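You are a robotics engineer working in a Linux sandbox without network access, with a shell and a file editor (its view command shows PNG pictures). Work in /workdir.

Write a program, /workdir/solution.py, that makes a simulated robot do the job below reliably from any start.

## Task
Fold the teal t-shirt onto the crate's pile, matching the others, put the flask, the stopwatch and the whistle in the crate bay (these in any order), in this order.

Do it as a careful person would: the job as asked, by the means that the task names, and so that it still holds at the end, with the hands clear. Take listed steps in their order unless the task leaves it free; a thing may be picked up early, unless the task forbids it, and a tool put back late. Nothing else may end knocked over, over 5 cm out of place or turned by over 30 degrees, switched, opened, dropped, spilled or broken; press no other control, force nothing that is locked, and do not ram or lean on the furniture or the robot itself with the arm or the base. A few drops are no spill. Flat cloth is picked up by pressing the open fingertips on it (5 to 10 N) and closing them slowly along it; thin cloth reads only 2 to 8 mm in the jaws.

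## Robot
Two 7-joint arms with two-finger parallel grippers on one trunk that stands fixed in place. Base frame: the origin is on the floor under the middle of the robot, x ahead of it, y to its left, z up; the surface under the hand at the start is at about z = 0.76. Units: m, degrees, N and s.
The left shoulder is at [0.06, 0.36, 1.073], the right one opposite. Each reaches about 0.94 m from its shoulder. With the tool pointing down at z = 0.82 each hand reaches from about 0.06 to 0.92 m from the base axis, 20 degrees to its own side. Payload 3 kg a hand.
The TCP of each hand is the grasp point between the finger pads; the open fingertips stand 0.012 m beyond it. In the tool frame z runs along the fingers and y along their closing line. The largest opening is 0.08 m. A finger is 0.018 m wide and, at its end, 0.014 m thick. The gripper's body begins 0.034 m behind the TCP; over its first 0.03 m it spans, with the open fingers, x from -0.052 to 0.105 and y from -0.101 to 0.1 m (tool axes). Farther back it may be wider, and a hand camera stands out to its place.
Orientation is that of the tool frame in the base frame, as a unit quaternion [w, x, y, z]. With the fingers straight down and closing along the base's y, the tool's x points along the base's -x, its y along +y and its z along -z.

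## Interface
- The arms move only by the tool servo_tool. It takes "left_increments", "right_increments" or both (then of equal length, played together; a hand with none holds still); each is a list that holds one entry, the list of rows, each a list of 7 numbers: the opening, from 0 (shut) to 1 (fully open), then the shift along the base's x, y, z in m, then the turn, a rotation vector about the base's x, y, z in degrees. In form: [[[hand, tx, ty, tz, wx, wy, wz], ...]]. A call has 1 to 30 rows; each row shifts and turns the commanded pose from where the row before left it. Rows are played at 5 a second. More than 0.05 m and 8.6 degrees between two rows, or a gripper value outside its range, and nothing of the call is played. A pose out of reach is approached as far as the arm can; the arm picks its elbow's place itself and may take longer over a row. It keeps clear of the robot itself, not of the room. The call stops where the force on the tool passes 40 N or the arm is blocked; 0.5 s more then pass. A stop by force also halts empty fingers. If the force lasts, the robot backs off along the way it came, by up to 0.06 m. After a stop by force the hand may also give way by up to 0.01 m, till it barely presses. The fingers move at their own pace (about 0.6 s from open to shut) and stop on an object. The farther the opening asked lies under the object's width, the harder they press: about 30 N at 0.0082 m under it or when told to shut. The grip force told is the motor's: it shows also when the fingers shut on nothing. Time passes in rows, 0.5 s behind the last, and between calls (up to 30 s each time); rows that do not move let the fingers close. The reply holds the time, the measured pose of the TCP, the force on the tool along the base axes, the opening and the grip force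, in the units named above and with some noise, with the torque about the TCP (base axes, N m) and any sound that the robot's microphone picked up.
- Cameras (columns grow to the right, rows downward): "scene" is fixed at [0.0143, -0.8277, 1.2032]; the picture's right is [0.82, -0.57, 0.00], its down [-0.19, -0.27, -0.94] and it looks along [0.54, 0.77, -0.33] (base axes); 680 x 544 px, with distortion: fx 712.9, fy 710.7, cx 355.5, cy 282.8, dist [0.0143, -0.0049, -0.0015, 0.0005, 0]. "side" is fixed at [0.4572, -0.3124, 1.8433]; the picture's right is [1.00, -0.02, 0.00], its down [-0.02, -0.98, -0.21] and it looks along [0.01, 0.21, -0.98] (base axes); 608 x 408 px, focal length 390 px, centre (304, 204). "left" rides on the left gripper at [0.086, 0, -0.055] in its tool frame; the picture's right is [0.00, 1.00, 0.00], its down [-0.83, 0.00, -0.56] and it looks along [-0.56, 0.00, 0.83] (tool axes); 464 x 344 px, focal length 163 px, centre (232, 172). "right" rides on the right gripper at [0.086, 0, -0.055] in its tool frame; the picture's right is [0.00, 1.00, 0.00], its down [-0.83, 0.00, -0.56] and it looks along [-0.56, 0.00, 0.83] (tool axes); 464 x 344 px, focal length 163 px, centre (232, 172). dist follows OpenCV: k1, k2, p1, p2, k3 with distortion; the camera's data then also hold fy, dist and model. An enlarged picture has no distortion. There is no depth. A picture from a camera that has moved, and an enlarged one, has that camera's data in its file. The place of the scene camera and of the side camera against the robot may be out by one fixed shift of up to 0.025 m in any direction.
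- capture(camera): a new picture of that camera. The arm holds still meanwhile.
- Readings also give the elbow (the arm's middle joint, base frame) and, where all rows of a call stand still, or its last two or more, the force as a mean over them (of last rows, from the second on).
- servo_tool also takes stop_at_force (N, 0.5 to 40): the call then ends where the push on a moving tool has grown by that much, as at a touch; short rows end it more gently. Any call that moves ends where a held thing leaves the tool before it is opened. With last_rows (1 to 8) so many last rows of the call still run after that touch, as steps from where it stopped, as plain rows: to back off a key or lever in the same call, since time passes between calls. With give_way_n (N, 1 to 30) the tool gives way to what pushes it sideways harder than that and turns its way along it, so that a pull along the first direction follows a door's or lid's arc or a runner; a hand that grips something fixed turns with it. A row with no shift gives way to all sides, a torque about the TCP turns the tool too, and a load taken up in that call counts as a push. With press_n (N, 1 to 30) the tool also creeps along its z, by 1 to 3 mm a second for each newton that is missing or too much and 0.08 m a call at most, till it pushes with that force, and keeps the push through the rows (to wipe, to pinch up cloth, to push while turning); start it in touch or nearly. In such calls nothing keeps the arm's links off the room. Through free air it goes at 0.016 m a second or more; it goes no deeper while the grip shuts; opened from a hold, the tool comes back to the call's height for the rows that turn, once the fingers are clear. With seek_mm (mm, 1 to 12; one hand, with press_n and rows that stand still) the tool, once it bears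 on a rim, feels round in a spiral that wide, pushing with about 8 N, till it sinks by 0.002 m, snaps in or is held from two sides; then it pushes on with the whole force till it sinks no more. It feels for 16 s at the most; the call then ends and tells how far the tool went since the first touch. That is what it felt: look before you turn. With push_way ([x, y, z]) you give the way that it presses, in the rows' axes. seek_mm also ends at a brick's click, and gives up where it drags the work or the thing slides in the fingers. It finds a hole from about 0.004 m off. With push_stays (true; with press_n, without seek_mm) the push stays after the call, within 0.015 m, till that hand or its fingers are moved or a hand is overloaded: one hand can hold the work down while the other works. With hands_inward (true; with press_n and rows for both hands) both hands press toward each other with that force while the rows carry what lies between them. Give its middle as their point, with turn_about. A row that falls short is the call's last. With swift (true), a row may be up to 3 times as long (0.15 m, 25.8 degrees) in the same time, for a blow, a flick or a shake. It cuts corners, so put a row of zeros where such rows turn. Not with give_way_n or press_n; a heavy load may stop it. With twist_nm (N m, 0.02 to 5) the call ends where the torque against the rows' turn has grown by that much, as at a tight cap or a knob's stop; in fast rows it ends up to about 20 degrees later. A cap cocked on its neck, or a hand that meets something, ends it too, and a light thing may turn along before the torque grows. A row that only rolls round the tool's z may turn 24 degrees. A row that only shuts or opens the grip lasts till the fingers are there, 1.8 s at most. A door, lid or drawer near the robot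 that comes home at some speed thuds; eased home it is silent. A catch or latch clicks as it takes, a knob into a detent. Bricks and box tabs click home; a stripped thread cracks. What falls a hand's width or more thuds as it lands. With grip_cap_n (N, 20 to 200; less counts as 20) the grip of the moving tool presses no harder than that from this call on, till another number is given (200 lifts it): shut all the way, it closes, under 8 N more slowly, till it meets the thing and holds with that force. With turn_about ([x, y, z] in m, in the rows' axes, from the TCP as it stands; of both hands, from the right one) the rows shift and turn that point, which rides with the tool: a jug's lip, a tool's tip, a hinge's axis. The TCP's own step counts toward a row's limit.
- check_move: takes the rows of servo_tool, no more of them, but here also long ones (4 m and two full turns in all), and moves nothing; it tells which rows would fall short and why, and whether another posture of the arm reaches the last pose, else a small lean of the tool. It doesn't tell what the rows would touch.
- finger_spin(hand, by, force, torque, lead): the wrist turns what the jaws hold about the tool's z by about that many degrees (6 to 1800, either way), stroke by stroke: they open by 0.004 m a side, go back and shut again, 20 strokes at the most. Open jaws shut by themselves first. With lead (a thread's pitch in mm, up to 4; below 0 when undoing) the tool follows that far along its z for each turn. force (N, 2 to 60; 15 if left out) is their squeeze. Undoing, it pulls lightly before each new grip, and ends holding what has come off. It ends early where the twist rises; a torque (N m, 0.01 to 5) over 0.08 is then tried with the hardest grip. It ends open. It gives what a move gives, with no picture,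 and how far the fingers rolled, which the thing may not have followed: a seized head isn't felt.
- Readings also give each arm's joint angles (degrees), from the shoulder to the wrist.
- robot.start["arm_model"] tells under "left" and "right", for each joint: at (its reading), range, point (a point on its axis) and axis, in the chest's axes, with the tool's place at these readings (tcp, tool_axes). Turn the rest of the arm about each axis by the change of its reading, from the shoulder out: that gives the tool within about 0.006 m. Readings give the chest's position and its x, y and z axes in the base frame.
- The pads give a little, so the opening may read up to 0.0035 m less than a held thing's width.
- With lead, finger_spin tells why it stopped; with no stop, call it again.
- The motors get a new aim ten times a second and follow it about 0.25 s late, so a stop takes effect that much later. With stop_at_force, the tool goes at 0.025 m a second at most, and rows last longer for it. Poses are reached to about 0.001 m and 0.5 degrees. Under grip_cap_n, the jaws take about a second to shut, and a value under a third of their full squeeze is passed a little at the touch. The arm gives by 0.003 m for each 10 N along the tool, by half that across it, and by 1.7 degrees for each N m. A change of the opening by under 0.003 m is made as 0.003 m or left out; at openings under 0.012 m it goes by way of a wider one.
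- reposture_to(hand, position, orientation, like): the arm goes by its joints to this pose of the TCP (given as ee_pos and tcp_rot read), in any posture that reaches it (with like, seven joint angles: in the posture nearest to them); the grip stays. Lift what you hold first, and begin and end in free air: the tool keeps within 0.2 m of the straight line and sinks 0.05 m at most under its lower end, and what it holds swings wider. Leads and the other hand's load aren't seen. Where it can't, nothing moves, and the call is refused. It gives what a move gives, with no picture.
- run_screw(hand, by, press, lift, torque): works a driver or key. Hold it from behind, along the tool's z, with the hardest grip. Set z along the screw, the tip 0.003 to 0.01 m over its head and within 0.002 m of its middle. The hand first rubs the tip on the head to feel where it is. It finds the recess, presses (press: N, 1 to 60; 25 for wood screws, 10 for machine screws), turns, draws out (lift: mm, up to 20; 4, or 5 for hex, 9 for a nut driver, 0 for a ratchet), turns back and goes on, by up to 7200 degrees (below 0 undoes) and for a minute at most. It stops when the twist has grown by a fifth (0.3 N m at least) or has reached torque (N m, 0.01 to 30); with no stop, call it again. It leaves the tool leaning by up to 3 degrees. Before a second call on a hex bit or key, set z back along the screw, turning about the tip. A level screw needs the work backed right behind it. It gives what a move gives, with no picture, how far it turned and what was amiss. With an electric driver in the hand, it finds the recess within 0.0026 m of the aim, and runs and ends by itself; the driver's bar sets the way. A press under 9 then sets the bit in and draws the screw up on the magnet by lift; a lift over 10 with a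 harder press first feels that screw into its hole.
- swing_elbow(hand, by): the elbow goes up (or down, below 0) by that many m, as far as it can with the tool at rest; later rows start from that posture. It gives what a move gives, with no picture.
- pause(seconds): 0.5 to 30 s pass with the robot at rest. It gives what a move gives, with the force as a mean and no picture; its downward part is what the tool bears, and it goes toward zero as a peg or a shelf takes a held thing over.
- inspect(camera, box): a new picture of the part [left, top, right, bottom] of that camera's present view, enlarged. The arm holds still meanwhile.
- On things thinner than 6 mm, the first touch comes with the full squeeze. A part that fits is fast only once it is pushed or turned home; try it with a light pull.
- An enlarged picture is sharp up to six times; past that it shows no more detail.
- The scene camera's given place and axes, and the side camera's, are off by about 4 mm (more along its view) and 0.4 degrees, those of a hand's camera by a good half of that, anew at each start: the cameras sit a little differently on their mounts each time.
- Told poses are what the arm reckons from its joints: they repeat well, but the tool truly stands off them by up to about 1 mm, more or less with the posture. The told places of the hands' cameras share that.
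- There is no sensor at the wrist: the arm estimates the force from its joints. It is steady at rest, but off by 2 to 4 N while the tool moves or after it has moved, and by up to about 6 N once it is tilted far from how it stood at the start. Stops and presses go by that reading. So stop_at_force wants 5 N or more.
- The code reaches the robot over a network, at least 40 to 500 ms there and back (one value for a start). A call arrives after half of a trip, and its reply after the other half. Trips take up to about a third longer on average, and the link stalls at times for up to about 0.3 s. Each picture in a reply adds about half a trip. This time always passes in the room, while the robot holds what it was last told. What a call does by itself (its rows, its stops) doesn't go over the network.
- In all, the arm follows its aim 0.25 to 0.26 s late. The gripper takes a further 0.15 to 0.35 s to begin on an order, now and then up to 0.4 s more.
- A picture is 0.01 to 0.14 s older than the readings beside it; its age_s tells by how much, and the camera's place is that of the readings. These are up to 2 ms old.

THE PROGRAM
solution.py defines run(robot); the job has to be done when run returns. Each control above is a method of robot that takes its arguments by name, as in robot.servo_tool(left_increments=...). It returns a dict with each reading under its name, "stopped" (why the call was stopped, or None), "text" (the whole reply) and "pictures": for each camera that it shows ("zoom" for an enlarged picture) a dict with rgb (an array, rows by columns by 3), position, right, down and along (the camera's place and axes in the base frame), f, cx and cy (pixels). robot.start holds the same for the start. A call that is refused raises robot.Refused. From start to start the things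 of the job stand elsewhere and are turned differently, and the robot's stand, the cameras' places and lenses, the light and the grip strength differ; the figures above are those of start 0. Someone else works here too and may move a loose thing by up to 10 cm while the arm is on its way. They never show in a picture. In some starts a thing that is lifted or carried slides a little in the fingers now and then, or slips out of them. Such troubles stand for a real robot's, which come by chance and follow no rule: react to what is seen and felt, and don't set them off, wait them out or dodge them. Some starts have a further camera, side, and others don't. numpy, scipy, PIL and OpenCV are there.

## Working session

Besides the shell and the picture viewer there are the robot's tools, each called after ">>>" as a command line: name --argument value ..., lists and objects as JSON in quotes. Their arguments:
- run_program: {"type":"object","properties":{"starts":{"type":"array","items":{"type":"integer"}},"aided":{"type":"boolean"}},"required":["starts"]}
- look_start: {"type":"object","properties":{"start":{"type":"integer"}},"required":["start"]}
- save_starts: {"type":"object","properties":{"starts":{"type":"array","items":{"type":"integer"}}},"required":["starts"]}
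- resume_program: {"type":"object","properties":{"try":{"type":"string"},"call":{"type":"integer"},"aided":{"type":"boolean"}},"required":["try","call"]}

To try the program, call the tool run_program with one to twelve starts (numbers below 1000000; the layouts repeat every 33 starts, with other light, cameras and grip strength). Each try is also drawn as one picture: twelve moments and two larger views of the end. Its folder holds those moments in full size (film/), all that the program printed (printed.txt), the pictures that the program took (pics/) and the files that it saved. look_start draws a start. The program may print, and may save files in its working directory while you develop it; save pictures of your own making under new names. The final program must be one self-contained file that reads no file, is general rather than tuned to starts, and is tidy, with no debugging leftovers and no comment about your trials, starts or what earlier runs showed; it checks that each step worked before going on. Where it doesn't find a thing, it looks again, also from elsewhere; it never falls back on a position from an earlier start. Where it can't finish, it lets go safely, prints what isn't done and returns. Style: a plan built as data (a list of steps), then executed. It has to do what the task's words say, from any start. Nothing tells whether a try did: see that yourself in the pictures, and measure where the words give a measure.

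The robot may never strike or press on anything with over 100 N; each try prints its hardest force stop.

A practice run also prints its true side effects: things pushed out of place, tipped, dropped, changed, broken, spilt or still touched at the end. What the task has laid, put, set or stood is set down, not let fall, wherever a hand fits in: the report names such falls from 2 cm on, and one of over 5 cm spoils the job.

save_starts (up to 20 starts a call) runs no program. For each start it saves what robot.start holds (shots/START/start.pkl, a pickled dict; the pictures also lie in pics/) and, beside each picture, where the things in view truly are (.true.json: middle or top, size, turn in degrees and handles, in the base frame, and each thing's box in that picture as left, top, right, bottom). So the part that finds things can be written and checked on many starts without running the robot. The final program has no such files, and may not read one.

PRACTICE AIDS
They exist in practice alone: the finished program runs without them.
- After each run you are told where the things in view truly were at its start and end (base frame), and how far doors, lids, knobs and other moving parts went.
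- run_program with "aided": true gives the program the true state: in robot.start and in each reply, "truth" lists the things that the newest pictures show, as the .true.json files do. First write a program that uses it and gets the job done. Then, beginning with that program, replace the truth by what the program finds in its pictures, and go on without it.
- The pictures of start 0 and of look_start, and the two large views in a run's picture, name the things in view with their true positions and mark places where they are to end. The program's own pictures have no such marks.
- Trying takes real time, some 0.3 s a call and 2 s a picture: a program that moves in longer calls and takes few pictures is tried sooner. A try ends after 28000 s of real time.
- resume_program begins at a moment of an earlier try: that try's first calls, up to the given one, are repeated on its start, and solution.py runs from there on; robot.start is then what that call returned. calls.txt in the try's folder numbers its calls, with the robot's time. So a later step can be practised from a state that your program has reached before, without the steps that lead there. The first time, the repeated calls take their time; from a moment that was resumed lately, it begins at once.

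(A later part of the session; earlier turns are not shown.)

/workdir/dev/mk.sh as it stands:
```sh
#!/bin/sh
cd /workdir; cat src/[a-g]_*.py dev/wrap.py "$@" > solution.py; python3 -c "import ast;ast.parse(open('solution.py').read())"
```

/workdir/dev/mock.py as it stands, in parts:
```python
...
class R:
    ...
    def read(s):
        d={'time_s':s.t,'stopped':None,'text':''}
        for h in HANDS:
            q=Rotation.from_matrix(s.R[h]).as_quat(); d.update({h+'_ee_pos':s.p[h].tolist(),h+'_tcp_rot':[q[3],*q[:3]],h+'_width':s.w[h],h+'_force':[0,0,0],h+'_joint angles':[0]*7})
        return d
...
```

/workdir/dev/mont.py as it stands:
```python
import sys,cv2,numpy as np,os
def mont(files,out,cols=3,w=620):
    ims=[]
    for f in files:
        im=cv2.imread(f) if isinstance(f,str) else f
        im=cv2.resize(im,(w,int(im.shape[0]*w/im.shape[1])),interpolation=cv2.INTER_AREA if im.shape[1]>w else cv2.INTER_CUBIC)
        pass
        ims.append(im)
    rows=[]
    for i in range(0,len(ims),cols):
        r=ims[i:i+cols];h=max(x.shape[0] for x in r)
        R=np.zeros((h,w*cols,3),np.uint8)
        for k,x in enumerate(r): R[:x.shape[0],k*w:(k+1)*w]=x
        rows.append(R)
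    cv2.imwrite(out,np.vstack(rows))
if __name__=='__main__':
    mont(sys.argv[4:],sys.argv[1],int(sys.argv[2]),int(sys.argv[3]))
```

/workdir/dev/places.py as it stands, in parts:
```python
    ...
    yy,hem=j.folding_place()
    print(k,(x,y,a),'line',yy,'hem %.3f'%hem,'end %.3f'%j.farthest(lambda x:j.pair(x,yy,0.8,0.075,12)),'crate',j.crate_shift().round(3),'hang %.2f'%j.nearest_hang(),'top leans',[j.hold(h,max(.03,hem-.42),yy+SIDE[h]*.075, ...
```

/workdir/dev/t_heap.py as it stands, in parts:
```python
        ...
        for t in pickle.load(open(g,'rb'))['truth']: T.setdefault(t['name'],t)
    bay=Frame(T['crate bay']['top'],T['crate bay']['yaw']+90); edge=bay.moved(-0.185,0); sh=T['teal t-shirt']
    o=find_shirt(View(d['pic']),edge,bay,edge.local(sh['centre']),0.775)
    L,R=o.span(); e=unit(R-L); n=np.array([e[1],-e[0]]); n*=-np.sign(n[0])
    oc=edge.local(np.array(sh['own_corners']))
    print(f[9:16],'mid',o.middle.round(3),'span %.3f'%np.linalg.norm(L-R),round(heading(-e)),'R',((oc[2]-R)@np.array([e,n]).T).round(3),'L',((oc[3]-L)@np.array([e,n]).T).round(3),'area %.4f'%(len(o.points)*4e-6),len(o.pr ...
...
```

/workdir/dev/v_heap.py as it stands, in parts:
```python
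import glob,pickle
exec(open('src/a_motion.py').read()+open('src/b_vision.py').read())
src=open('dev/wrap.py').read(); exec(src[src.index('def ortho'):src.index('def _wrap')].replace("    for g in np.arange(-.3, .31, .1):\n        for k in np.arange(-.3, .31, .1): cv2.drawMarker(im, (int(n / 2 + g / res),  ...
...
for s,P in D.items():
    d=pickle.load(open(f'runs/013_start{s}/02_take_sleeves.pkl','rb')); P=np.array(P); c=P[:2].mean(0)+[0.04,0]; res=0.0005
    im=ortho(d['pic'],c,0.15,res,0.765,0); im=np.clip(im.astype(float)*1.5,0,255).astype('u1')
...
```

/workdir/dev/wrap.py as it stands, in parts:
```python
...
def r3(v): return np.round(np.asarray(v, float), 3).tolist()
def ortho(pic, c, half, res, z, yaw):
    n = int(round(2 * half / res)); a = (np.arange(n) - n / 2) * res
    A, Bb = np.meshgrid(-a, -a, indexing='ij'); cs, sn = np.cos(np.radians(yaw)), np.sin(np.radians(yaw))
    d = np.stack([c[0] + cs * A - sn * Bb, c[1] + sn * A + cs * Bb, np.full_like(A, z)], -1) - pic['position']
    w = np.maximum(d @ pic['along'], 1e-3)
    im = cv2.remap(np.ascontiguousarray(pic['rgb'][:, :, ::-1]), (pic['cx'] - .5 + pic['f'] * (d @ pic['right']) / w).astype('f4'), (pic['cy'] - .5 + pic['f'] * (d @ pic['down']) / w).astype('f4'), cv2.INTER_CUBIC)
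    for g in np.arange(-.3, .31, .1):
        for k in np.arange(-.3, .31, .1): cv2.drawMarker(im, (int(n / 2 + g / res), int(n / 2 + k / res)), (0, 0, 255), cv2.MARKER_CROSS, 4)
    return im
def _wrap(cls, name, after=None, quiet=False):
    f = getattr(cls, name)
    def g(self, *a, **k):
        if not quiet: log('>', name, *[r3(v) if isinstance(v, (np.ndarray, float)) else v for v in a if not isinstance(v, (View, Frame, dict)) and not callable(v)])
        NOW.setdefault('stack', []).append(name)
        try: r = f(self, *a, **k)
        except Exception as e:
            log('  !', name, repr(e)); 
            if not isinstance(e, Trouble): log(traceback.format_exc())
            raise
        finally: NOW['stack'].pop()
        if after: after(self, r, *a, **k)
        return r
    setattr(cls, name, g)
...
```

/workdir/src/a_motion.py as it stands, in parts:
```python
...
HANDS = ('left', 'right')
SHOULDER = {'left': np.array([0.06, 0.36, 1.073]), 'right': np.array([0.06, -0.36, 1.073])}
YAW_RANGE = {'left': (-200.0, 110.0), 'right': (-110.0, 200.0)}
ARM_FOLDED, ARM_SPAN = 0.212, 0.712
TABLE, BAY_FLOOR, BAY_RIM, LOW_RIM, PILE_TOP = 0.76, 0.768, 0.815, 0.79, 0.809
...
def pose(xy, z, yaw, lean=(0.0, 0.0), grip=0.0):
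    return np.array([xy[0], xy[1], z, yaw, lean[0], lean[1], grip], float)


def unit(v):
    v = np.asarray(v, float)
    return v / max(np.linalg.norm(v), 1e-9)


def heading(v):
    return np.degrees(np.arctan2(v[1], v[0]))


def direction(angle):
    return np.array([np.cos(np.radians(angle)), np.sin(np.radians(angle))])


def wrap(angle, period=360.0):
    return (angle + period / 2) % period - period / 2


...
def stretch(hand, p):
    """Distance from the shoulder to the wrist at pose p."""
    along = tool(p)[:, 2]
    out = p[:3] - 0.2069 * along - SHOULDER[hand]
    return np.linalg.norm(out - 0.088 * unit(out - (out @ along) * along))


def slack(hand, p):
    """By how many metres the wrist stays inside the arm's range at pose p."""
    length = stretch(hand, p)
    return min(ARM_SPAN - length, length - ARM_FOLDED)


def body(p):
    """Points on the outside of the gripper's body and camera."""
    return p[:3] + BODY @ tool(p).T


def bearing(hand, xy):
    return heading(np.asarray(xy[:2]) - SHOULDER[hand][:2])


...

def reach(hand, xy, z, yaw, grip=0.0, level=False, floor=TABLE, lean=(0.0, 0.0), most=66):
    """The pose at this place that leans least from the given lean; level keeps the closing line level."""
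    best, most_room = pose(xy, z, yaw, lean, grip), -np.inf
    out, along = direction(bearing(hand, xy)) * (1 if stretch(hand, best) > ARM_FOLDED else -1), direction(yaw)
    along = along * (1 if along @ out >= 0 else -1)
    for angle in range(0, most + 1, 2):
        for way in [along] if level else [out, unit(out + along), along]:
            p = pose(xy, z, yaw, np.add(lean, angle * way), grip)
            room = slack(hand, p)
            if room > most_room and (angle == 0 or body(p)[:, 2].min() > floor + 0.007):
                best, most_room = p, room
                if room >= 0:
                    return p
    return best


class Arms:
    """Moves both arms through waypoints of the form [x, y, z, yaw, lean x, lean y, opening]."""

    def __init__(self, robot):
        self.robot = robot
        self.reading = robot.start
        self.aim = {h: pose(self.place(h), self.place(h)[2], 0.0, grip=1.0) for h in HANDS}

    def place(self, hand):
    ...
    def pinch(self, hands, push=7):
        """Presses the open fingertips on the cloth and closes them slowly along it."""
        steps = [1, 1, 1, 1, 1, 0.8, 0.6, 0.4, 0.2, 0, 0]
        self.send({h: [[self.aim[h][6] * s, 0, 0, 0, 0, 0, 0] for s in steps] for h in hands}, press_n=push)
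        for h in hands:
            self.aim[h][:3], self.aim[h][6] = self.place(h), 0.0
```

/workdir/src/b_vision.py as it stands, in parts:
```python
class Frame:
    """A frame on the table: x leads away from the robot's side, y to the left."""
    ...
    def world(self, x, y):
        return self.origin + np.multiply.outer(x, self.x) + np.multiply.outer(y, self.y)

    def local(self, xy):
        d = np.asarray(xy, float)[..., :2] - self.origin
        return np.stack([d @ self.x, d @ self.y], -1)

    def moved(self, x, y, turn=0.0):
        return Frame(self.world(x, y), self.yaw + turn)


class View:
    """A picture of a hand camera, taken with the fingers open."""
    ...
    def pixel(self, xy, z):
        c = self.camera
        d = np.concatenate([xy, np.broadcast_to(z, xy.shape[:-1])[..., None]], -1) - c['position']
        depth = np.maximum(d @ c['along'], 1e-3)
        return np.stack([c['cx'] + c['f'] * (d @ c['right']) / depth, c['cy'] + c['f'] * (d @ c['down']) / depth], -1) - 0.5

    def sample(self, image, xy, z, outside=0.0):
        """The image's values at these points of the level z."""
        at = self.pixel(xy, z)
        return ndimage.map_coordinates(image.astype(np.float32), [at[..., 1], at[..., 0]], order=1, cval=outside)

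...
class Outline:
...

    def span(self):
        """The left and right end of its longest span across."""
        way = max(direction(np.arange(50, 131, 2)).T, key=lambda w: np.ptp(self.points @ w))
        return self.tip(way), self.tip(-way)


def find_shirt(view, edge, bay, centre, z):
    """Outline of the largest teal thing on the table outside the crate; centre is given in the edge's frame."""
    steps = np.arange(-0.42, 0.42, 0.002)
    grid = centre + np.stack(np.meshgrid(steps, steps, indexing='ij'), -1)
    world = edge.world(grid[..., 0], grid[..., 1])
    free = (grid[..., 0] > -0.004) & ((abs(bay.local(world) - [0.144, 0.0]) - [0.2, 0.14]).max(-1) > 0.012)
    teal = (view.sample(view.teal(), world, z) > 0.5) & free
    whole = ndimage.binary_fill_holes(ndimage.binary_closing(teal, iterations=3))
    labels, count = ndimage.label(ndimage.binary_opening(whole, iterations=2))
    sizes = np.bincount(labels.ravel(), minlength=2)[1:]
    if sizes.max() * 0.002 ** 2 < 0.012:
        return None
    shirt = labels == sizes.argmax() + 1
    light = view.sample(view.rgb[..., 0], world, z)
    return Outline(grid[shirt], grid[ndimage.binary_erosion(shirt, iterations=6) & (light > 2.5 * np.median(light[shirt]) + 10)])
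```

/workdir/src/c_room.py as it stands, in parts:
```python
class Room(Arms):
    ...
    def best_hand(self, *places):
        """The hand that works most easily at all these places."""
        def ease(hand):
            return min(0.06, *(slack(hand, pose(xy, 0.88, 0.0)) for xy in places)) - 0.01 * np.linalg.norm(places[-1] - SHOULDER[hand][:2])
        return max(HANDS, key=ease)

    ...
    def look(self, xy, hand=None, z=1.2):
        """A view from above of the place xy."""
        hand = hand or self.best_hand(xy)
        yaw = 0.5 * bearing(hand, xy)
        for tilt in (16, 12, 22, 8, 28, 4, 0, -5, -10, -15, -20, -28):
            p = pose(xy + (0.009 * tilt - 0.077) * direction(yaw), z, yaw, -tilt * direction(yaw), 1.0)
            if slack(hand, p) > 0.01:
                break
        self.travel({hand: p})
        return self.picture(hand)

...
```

View /workdir/tmp/a.png

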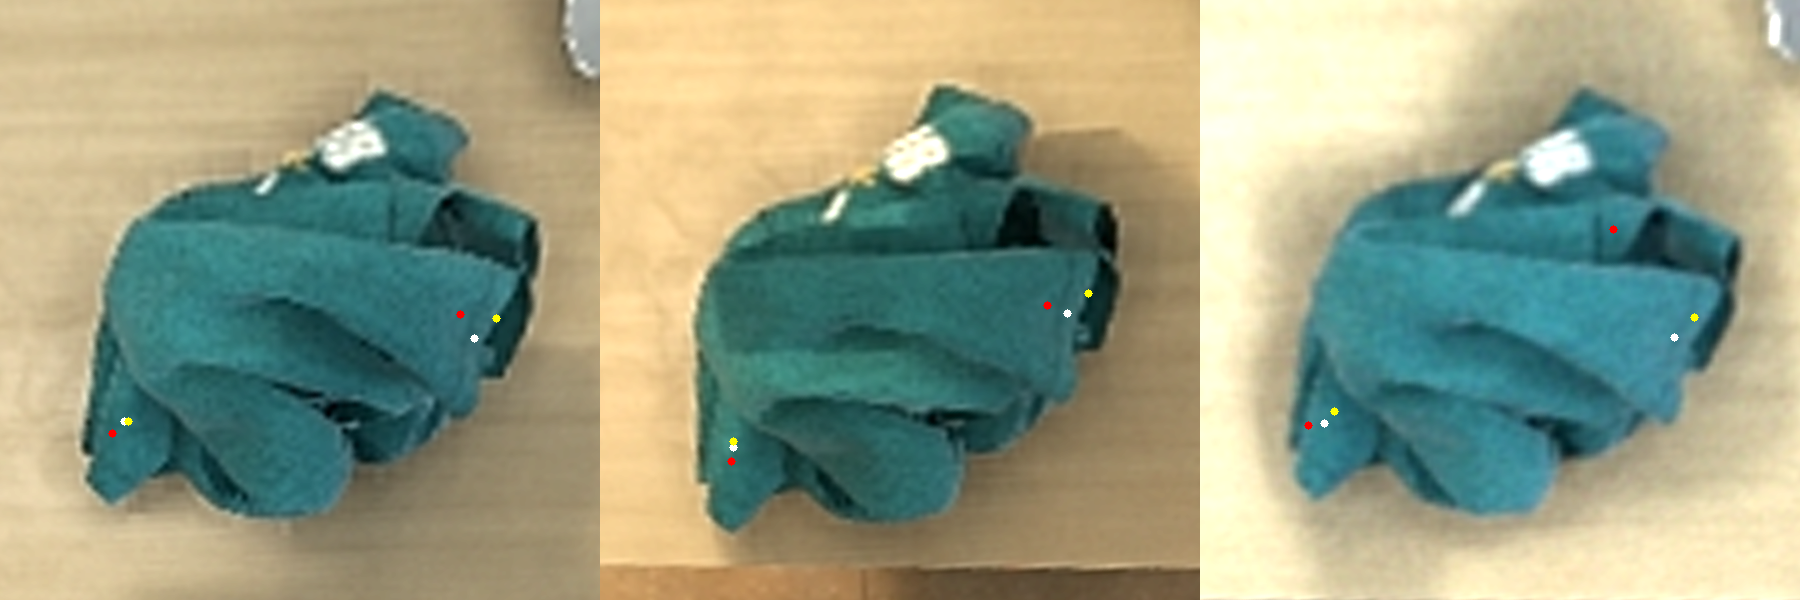

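```bash
cd /workdir; cat > dev/t_heap2.py <<'EOF'
import glob,pickle,json
exec(open('src/a_motion.py').read()+open('src/b_vision.py').read())
cases=[]
for f in sorted(glob.glob('runs/004_start*/0[56]_*right.pkl')):
    d=pickle.load(open(f,'rb')); T={t['name']:t for t in d['truth']}
    for g in sorted(glob.glob(f[:f.rindex('/')]+'/0[13]*.pkl')):
        for t in pickle.load(open(g,'rb'))['truth']: T.setdefault(t['name'],t)
    if 'teal t-shirt' in T: cases.append((f[9:-4],d['pic'],Frame(T['crate bay']['top'],T['crate bay']['yaw']+90),np.array(T['teal t-shirt']['own_corners'])[2:,:2]))
for s,oc in {1:[(0.693,-0.435),(0.651,-0.26)],16:[(0.626,-0.399),(0.559,-0.232)],8:[(0.486,-0.435),(0.443,-0.26)],26:[(0.552,-0.525),(0.504,-0.351)],27:[(0.304,-0.736),(0.259,-0.562)],29:[(0.356,-0.522),(0.328,-0.344)]}.items():
    d=pickle.load(open(f'runs/013_start{s}/02_take_sleeves.pkl','rb')); cases.append((f'013/{s}',d['pic'],Frame(*d['bay']),np.array(oc)))
for name,pic,bay,oc in cases:
    edge=bay.moved(-0.185,0); oc=edge.local(oc); o=find_shirt(View(pic),edge,bay,oc.mean(0),0.765); P=o.points
    r=np.linalg.norm(P-o.middle,axis=1); ang=np.degrees(np.arctan2(*(P-o.middle).T[::-1]))
    L=P[r>r.max()-0.004].mean(0); second=r[abs(wrap(ang-heading(L-o.middle)))>30].max()
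    F=Frame(L,heading(o.middle-L)); a=F.local(oc)
    # ray from the tip
    out=[]
    G=F.moved(0,0,-18); Q=G.local(P); end=np.percentile(Q[abs(Q[:,1])<0.008,0],99.7)
    print('%-18s'%name,'r %.3f %.3f'%(r.max(),second),'yaw %.0f'%F.yaw,'truth dir %.1f'%wrap(heading(oc[0]-oc[1])-F.yaw),'Lt',a[1].round(3),'Rt',(G.local(oc[0])-[end,0]).round(3),'aided',(G.local(oc[0]+bay.world(0.01,-0.01)-bay.origin if 0 else oc[0]+[0.01,-0.01])-[end,0]).round(3),'end %.3f'%end,'cam',(edge.local(pic['position'])-o.middle).round(2))
EOF
python3 dev/t_heap2.py; sed -n '/> take_sleeves/,/= take_sleeves/p' runs/013_start27/log.txt | awk '/= take_sleeves/{print; exit} {print}' | grep -v untwist | cut -c7-175
```

```text
start1/05_right    r 0.134 0.128 yaw -53 truth dir -23.7 Lt [0.03  0.018] Rt [-0.027  0.009] aided [-0.014  0.015] end 0.229 cam [-0.03  0.1 ]
start1/06_zright   r 0.135 0.129 yaw -51 truth dir -25.1 Lt [0.031 0.02 ] Rt [-0.029  0.007] aided [-0.016  0.012] end 0.231 cam [-0.03  0.1 ]
start14/05_right   r 0.135 0.135 yaw -3 truth dir -68.7 Lt [-0.03   0.089] Rt [-0.092 -0.064] aided [-0.079 -0.07 ] end 0.149 cam [0.07 0.19]
start14/06_zright  r 0.123 0.114 yaw -59 truth dir -12.8 Lt [ 0.008 -0.015] Rt [-0.005  0.004] aided [0.007 0.012] end 0.196 cam [0.06 0.19]
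start25/05_right   r 0.136 0.131 yaw 110 truth dir 176.6 Lt [0.242 0.016] Rt [-0.17   0.044] aided [-0.18   0.034] end 0.221 cam [0.05 0.21]
start25/06_zright  r 0.128 0.119 yaw 141 truth dir 145.5 Lt [ 0.222 -0.027] Rt [-0.164  0.094] aided [-0.177  0.092] end 0.211 cam [0.05 0.2 ]
start27/05_right   r 0.132 0.131 yaw -33 truth dir -42.8 Lt [-0.043  0.05 ] Rt [-0.049 -0.041] aided [-0.035 -0.039] end 0.156 cam [0.06 0.16]
start27/06_zright  r 0.132 0.123 yaw -59 truth dir -16.3 Lt [ 0.018 -0.002] Rt [-0.02   0.009] aided [-0.008  0.016] end 0.217 cam [0.05 0.17]
start28/05_right   r 0.134 0.126 yaw -55 truth dir -24.1 Lt [0.03  0.018] Rt [-0.027  0.007] aided [-0.015  0.014] end 0.229 cam [0.06 0.1 ]
start28/06_zright  r 0.133 0.123 yaw -60 truth dir -18.6 Lt [0.021 0.001] Rt [-0.025  0.006] aided [-0.013  0.013] end 0.225 cam [0.05 0.1 ]
start3/05_right    r 0.133 0.129 yaw -60 truth dir -23.2 Lt [0.028 0.017] Rt [-0.023  0.009] aided [-0.011  0.016] end 0.224 cam [-0.    0.12]
start3/06_zright   r 0.135 0.130 yaw -58 truth dir -24.3 Lt [0.029 0.018] Rt [-0.028  0.006] aided [-0.016  0.014] end 0.230 cam [-0.    0.12]
start5/05_right    r 0.132 0.128 yaw -44 truth dir -25.5 Lt [0.01  0.014] Rt [-0.033 -0.007] aided [-0.02  -0.003] end 0.217 cam [-0.03  0.09]
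start5/06_zright   r 0.134 0.127 yaw -45 truth dir -24.3 Lt [0.027 0.012] Rt [-0.026 -0.   ] aided [-0.013  0.004] end 0.227 cam [-0.03  0.1 ]
start6/05_right    r 0.131 0.127 yaw -46 truth dir -23.9 Lt [0.027 0.016] Rt [-0.025  0.005] aided [-0.011  0.01 ] end 0.225 cam [0.01 0.1 ]
start6/06_zright   r 0.132 0.127 yaw -46 truth dir -24.0 Lt [0.027 0.016] Rt [-0.027  0.005] aided [-0.014  0.009] end 0.227 cam [0.  0.1]
013/1              r 0.132 0.123 yaw -52 truth dir -24.7 Lt [0.029 0.017] Rt [-0.024  0.005] aided [-0.011  0.011] end 0.225 cam [-0.08  0.05]
013/16             r 0.129 0.122 yaw -43 truth dir -25.3 Lt [0.028 0.021] Rt [-0.024  0.006] aided [-0.011  0.009] end 0.223 cam [-0.02  0.02]
013/8              r 0.131 0.123 yaw -52 truth dir -24.1 Lt [0.025 0.017] Rt [-0.026  0.005] aided [-0.013  0.011] end 0.224 cam [0.01 0.06]
013/26             r 0.130 0.127 yaw -49 truth dir -25.8 Lt [0.003 0.023] Rt [-0.034 -0.002] aided [-0.021  0.004] end 0.209 cam [0.05 0.15]
013/27             r 0.129 0.124 yaw -51 truth dir -24.8 Lt [0.025 0.017] Rt [-0.025  0.003] aided [-0.012  0.009] end 0.222 cam [0.04 0.11]
013/29             r 0.133 0.133 yaw -109 truth dir 28.3 Lt [-0.311 -0.156] Rt [-0.316 -0.114] aided [-0.314 -0.1  ] end 0.193 cam [0.05 0.47]
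  8.1 > take_sleeves
 15.7     12  r [0.415, -0.56, 1.2] w0.0800 f[0.8, 1.8, -0.5] j3 -31
 15.7 SEEN x [0.016, 0.218] y [-0.556, -0.768] sides [[-556, -710], [-558, -748], [-562, -766], [-574, -770], [-633, -732]] print 10 [0.165, -0.639]
 22.7     15  r [0.259, -0.557, 0.96] w0.0470 f[-0.1, -0.1, 0.1] j3 -29
 27.9     6  r [0.26, -0.559, 0.784] w0.0470 f[-0.6, 1.4, 0.7] j3 108
 32.1     11  r [0.261, -0.559, 0.779] w0.0065 f[2.7, -2.2, 7.5] j3 110
 32.1 PINCH right w0.0065 z0.7786 lean[0. 2.] yaw90
 33.9     5  r [0.258, -0.458, 0.788] w0.0063 f[2.2, -0.8, 0.6] j3 104
 50.3     6  r [0.262, -0.459, 0.86] w0.0325 f[-0.4, -0.2, -1.0] j3 78
 55.8     21  l [0.321, -0.258, 1.02] w0.0470 f[1.0, 0.3, 0.7] j3 37 r [0.311, -0.731, 0.921] w0.0485 f[0.1, -0.3, 0.6] j3 85
 60.4     6  r [0.311, -0.73, 0.783] w0.0485 f[0.7, 0.1, -0.3] j3 38
 62.5     11 stopped in row 6 (right hand): the force on the tool passed its limit at 40 N (the readings are from after the stop); the commanded pose is now the measured
 62.5 PINCH right w0.0443 z0.7722 lean[0. 0.] yaw90
 64.3     5  r [0.307, -0.723, 0.784] w0.0554 f[1.1, -1.6, 1.6] j3 38
 67.1     11 stopped in row 9 (right hand): the force on the tool passed its limit at 40 N (the readings are from after the stop); the commanded pose is now the measured
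 67.1 PINCH right w0.0115 z0.7722 lean[0. 0.] yaw90
 68.5     3  r [0.311, -0.812, 0.86] w0.0000 f[0.6, -0.3, -1.0] j3 49
 72.7     8  l [0.265, -0.441, 0.867] w0.0470 f[-0.2, 1.0, 0.2] j3 69
 72.7 STOPPED short of the goal {'left': [0.008, 0.0], 'right': []} ['left hand out of reach, approached as far as the arm can: row 6 (row 6: the arm would meet the othe
 76.1     11  l [0.266, -0.446, 0.851] w0.0000 f[-1.3, 1.2, 2.2] j3 68
 76.1 PINCH left w0.0000 z0.8512 lean[ -0. -15.] yaw-90
 77.9     5  l [0.262, -0.466, 0.784] w0.0559 f[-0.6, -1.6, 2.3] j3 65
 86.9     11  l [0.264, -0.47, 0.778] w0.0063 f[-1.1, 0.9, 8.6] j3 65
 86.9 PINCH left w0.0063 z0.7782 lean[  0. -20.] yaw-90
 86.9 = take_sleeves True
```

```bash
cd /workdir; cat > dev/v_heap.py <<'EOF'
import glob,pickle
exec(open('src/a_motion.py').read()+open('src/b_vision.py').read())
src=open('dev/wrap.py').read(); exec(src[src.index('def ortho'):src.index('def _wrap')].replace("    for g in np.arange(-.3, .31, .1):\n        for k in np.arange(-.3, .31, .1): cv2.drawMarker(im, (int(n / 2 + g / res), int(n / 2 + k / res)), (0, 0, 255), cv2.MARKER_CROSS, 4)\n",""))
ims=[]
for s,oc in {26:[(0.552,-0.525),(0.504,-0.351)],27:[(0.304,-0.736),(0.259,-0.562)],29:[(0.356,-0.522),(0.328,-0.344)]}.items():
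    d=pickle.load(open(f'runs/013_start{s}/02_take_sleeves.pkl','rb')); P=np.array(oc); c=P[:2].mean(0)+[0.04,0]; res=0.0006
    im=ortho(d['pic'],c,0.15,res,0.765,0); im=np.clip(im.astype(float)*1.5,0,255).astype('u1')
    edge=Frame(*d['edge']); o=find_shirt(View(d['pic']),edge,Frame(*d['bay']),edge.local(c),0.765); W=edge.world(*o.points.T)
    m=np.zeros((500,500),'u1'); ij=np.clip((250-(W-c)/res).astype(int),0,499); m[ij[:,0],ij[:,1]]=1; m=cv2.morphologyEx(m,cv2.MORPH_CLOSE,np.ones((7,7)))
    cv2.drawContours(im,cv2.findContours(m,0,1)[0],-1,(0,0,255),1)
    for p in P: cv2.circle(im,(int(250-(p[1]-c[1])/res),int(250-(p[0]-c[0])/res)),4,(255,255,255),-1)
    ims.append(im)
cv2.imwrite('tmp/a.png',np.hstack(ims))
EOF
python3 dev/v_heap.py; python3 dev/mont.py tmp/b.png 4 400 $(ls runs/013_start26/v*.png | sed -n '9,14p') $(ls runs/013_start26/v*.png | tail -2); grep -n "spot whistle\|> pick whistle\|picked" runs/013_start26/log.txt | tail -22 | cut -c1-100
```

```text
166: 3049 335.2 picked 0.877
194: 3113 363.6 picked 0.7832
213: 3153 382.5 spot whistle ([0.524, 0.142], 87)
214: 3153 382.5 > pick whistle left [0.524, 0.142] 87.195
216: 3161 386.5 spot whistle ([0.524, 0.141], 88)
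221: 3175 392.4 picked None
229: 3190 401.0 spot whistle ([0.524, 0.141], 87)
230: 3190 401.0 > pick whistle left [0.524, 0.141] 87.138
232: 3197 405.6 spot whistle ([0.524, 0.14], 88)
237: 3207 411.3 picked None
245: 3223 420.0 spot whistle ([0.523, 0.141], 87)
246: 3223 420.0 > pick whistle left [0.523, 0.141] 87.459
248: 3232 424.6 spot whistle ([0.524, 0.14], 88)
253: 3243 430.1 picked None
261: 3258 438.3 spot whistle ([0.523, 0.141], 87)
262: 3258 438.3 > pick whistle left [0.523, 0.141] 87.462
264: 3265 442.3 spot whistle ([0.523, 0.14], 88)
269: 3276 448.7 picked None
277: 3292 456.8 spot whistle ([0.521, 0.141], 88)
278: 3292 456.8 > pick whistle left [0.521, 0.141] 87.54
280: 3301 460.8 spot whistle ([0.521, 0.139], 88)
286: 3313 468.3 picked 0.7968
```

View /workdir/tmp/a.png

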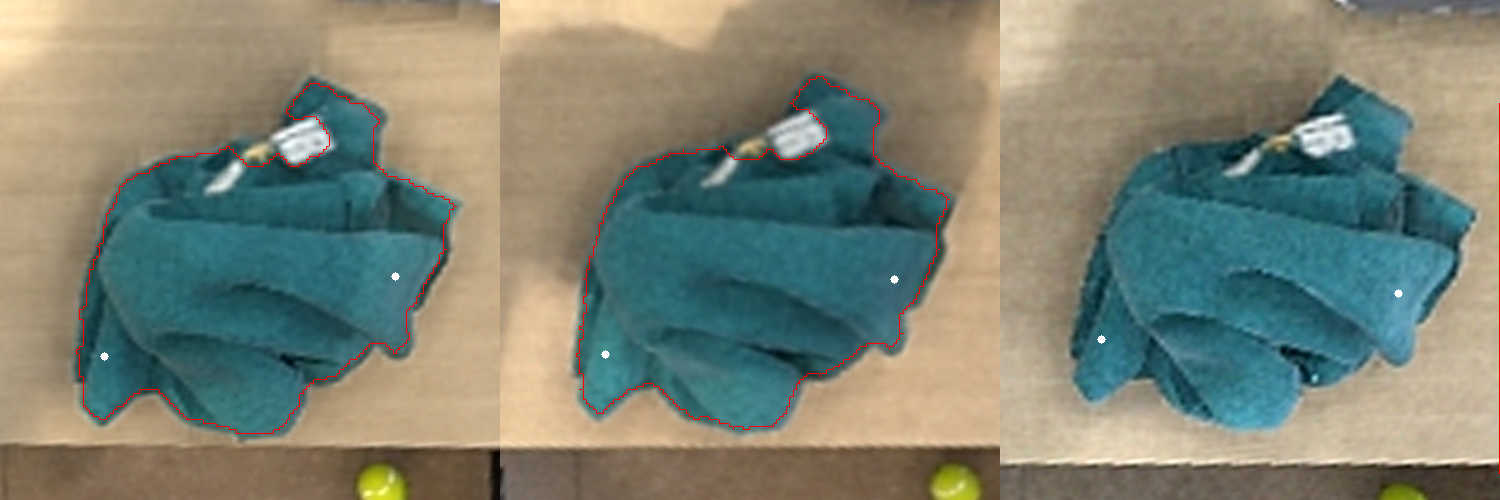

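View /workdir/tmp/b.png

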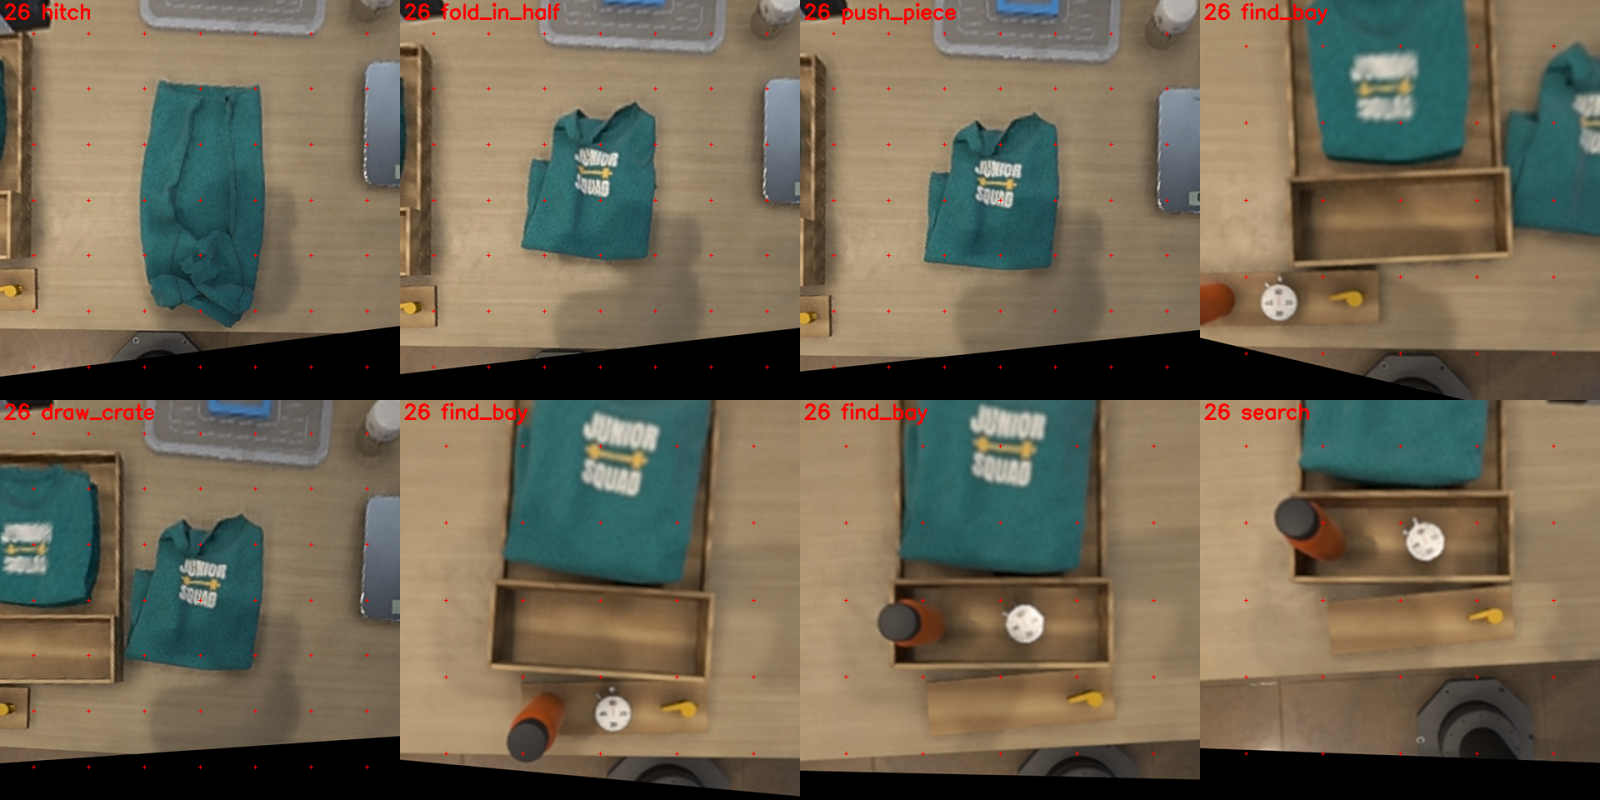

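```bash
cd /workdir; python3 - <<'EOF'
import re
s=open('src/a_motion.py').read()
s=s.replace("ARM_FOLDED, ARM_SPAN = 0.212, 0.712","ARM_FOLDED, ARM_SPAN = 0.24, 0.712")
s=s.replace('''    """By how many metres the wrist stays inside the arm's range at pose p."""
    length = stretch(hand, p)
    return min(ARM_SPAN - length, length - ARM_FOLDED)
''','''    """By how many metres the wrist stays inside the arm's span at pose p."""
    return ARM_SPAN - stretch(hand, p)


def ease(hand, p):
    """Like slack, but also small where the arm has to fold up tightly."""
    return min(slack(hand, p), stretch(hand, p) - ARM_FOLDED)
''')
a=s.index("def reach("); b=s.index("class Arms")
s=s[:a]+'''def reach(hand, xy, z, yaw, grip=0.0, level=False, floor=TABLE, lean=(0.0, 0.0)):
    """The pose at this place that leans least from the given lean; level keeps the closing line level."""
    best, most_room = pose(xy, z, yaw, lean, grip), -np.inf
    cramped = stretch(hand, best) < ARM_FOLDED
    out, along = direction(bearing(hand, xy)) * (-1 if cramped else 1), direction(yaw)
    along = -along if (along @ out < 0 and not (cramped and level)) or (cramped and level and along @ out < 0.2) else along
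    for angle in range(0, 25 if cramped else 67, 2):
        for way in [along] if level else [out, unit(out + along), along]:
            p = pose(xy, z, yaw, np.add(lean, angle * way), grip)
            room = ease(hand, p)
            if room > most_room and (angle == 0 or body(p)[:, 2].min() > floor + 0.007):
                best, most_room = p, room
                if room >= 0:
                    return p
    return best


'''+s[b:]
s=s.replace("    along = -along if (along @ out < 0 and not (cramped and level)) or (cramped and level and along @ out < 0.2) else along\n",
"    along = along if along @ out >= 0 or (cramped and level) else -along\n")
s=s.replace("for s in steps] for h in hands}, press_n=push)","for s in steps] for h in hands}, press_n=push, push_way=[0, 0, -1])")
open('src/a_motion.py','w').write(s)

s=open('src/c_room.py').read()
s=s.replace('''        def ease(hand):
            return min(0.06, *(slack(hand, pose(xy, 0.88, 0.0)) for xy in places)) - 0.01 * np.linalg.norm(places[-1] - SHOULDER[hand][:2])
        return max(HANDS, key=ease)''','''        def comfort(hand):
            return min(0.06, *(ease(hand, pose(xy, 0.88, 0.0)) for xy in places)) - 0.01 * np.linalg.norm(places[-1] - SHOULDER[hand][:2])
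        return max(HANDS, key=comfort)''').replace("if slack(hand, p) > 0.01:","if ease(hand, p) > 0.01:")
open('src/c_room.py','w').write(s)

s=open('src/b_vision.py').read()
a=s.index("    def span(self):"); b=s.index("def find_shirt")
s=s[:a]+'''    def sleeve_ends(self):
        """In the heap: the sleeve that sticks out at the near left, and the one that peeps out from under the far side."""
        tip = self.tip((-0.72, 0.69))
        frame = Frame(tip, heading(self.middle - tip))
        across = frame.moved(0, 0, -15)
        points = across.local(self.points)
        end = np.percentile(points[abs(points[:, 1]) < 0.008, 0], 99.7)
        return frame.world(0.023, 0.014), across.world(end - 0.009, 0.0)


'''+s[b:]
s=s.replace('''    sizes = np.bincount(labels.ravel(), minlength=2)[1:]
    if sizes.max() * 0.002 ** 2 < 0.012:
        return None
    shirt = labels == sizes.argmax() + 1
    light = view.sample(view.rgb[..., 0], world, z)
''','''    light, green = (view.sample(view.rgb[..., k], world, z) for k in (0, 1))
    sizes = np.bincount(labels[teal & (green > 1.45 * light)], minlength=2)[1:]
    if sizes.max() * 0.002 ** 2 < 0.008:
        return None
    shirt = labels == sizes.argmax() + 1
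''').replace("labels, count = ndimage.label(ndimage.binary_opening(whole, iterations=2))","labels = ndimage.label(ndimage.binary_opening(whole, iterations=2))[0]")
open('src/b_vision.py','w').write(s)
EOF
cat > dev/t_heap3.py <<'EOF'
src=open('dev/t_heap2.py').read(); exec(src[:src.index('for name,pic,bay,oc in cases')])
for name,pic,bay,oc in cases:
    edge=bay.moved(-0.185,0); oc=edge.local(oc); v=View(pic); o=find_shirt(v,edge,bay,oc.mean(0),0.765); l,r=o.sleeve_ends()
    W=edge.world(*o.points.T); R,G,B=[v.sample(v.rgb[...,k],W,0.765) for k in range(3)]
    print('%-18s'%name,'left',((l-oc[1])*1000).round(),'right-aided',((r-oc[0]-[0.01,-0.01])*1000).round(),'g/r',np.percentile(G/R,[10,50]).round(2),'cam',(edge.local(pic['position'])-o.middle).round(2))
EOF
python3 dev/t_heap3.py
```

```text
start1/05_right    left [-9.  2.] right-aided [  3. -13.] g/r [1.72 2.25] cam [-0.03  0.1 ]
start1/06_zright   left [-11.   2.] right-aided [  6. -14.] g/r [1.79 2.37] cam [-0.03  0.1 ]
start14/05_right   left [-7. -2.] right-aided [  7. -22.] g/r [1.57 2.01] cam [0.07 0.19]
start14/06_zright  left [31.  1.] right-aided [-2.  9.] g/r [1.65 2.11] cam [0.06 0.19]
start25/05_right   left [-7. -6.] right-aided [  6. -24.] g/r [1.59 2.04] cam [0.05 0.21]
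start25/06_zright  left [10. -0.] right-aided [-1. 25.] g/r [1.67 2.11] cam [0.05 0.2 ]
start27/05_right   left [-7. -1.] right-aided [  8. -18.] g/r [1.57 2.  ] cam [0.06 0.16]
start27/06_zright  left [15.  3.] right-aided [  0. -13.] g/r [1.59 2.08] cam [0.05 0.17]
start28/05_right   left [-9.  2.] right-aided [  4. -13.] g/r [1.63 2.09] cam [0.06 0.1 ]
start28/06_zright  left [10.  4.] right-aided [  2. -12.] g/r [1.63 2.15] cam [0.05 0.1 ]
start3/05_right    left [-7.  1.] right-aided [  2. -15.] g/r [1.65 2.17] cam [-0.    0.12]
start3/06_zright   left [-8.  2.] right-aided [  4. -16.] g/r [1.72 2.23] cam [-0.    0.12]
start5/05_right    left [-0.  3.] right-aided [13. -8.] g/r [1.78 2.39] cam [-0.03  0.09]
start5/06_zright   left [-2.  4.] right-aided [13. -8.] g/r [1.75 2.3 ] cam [-0.03  0.1 ]
start6/05_right    left [-4.  1.] right-aided [  8. -10.] g/r [1.65 2.12] cam [0.01 0.1 ]
start6/06_zright   left [-4.  1.] right-aided [  8. -11.] g/r [1.65 2.13] cam [0.  0.1]
013/1              left [-7.  2.] right-aided [ 5. -8.] g/r [1.79 2.24] cam [-0.08  0.05]
013/16             left [-8. -1.] right-aided [ 4. -4.] g/r [1.7  2.16] cam [-0.02  0.02]
013/8              left [-5. -0.] right-aided [ 6. -9.] g/r [1.69 2.27] cam [0.01 0.06]
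013/26             left [-6. -1.] right-aided [  3. -12.] g/r [1.62 2.16] cam [0.05 0.15]
013/27             left [-4. -1.] right-aided [ 6. -8.] g/r [1.62 2.15] cam [0.04 0.11]
013/29             left [-5. -1.] right-aided [  6. -17.] g/r [1.67 2.24] cam [0.03 0.15]
```

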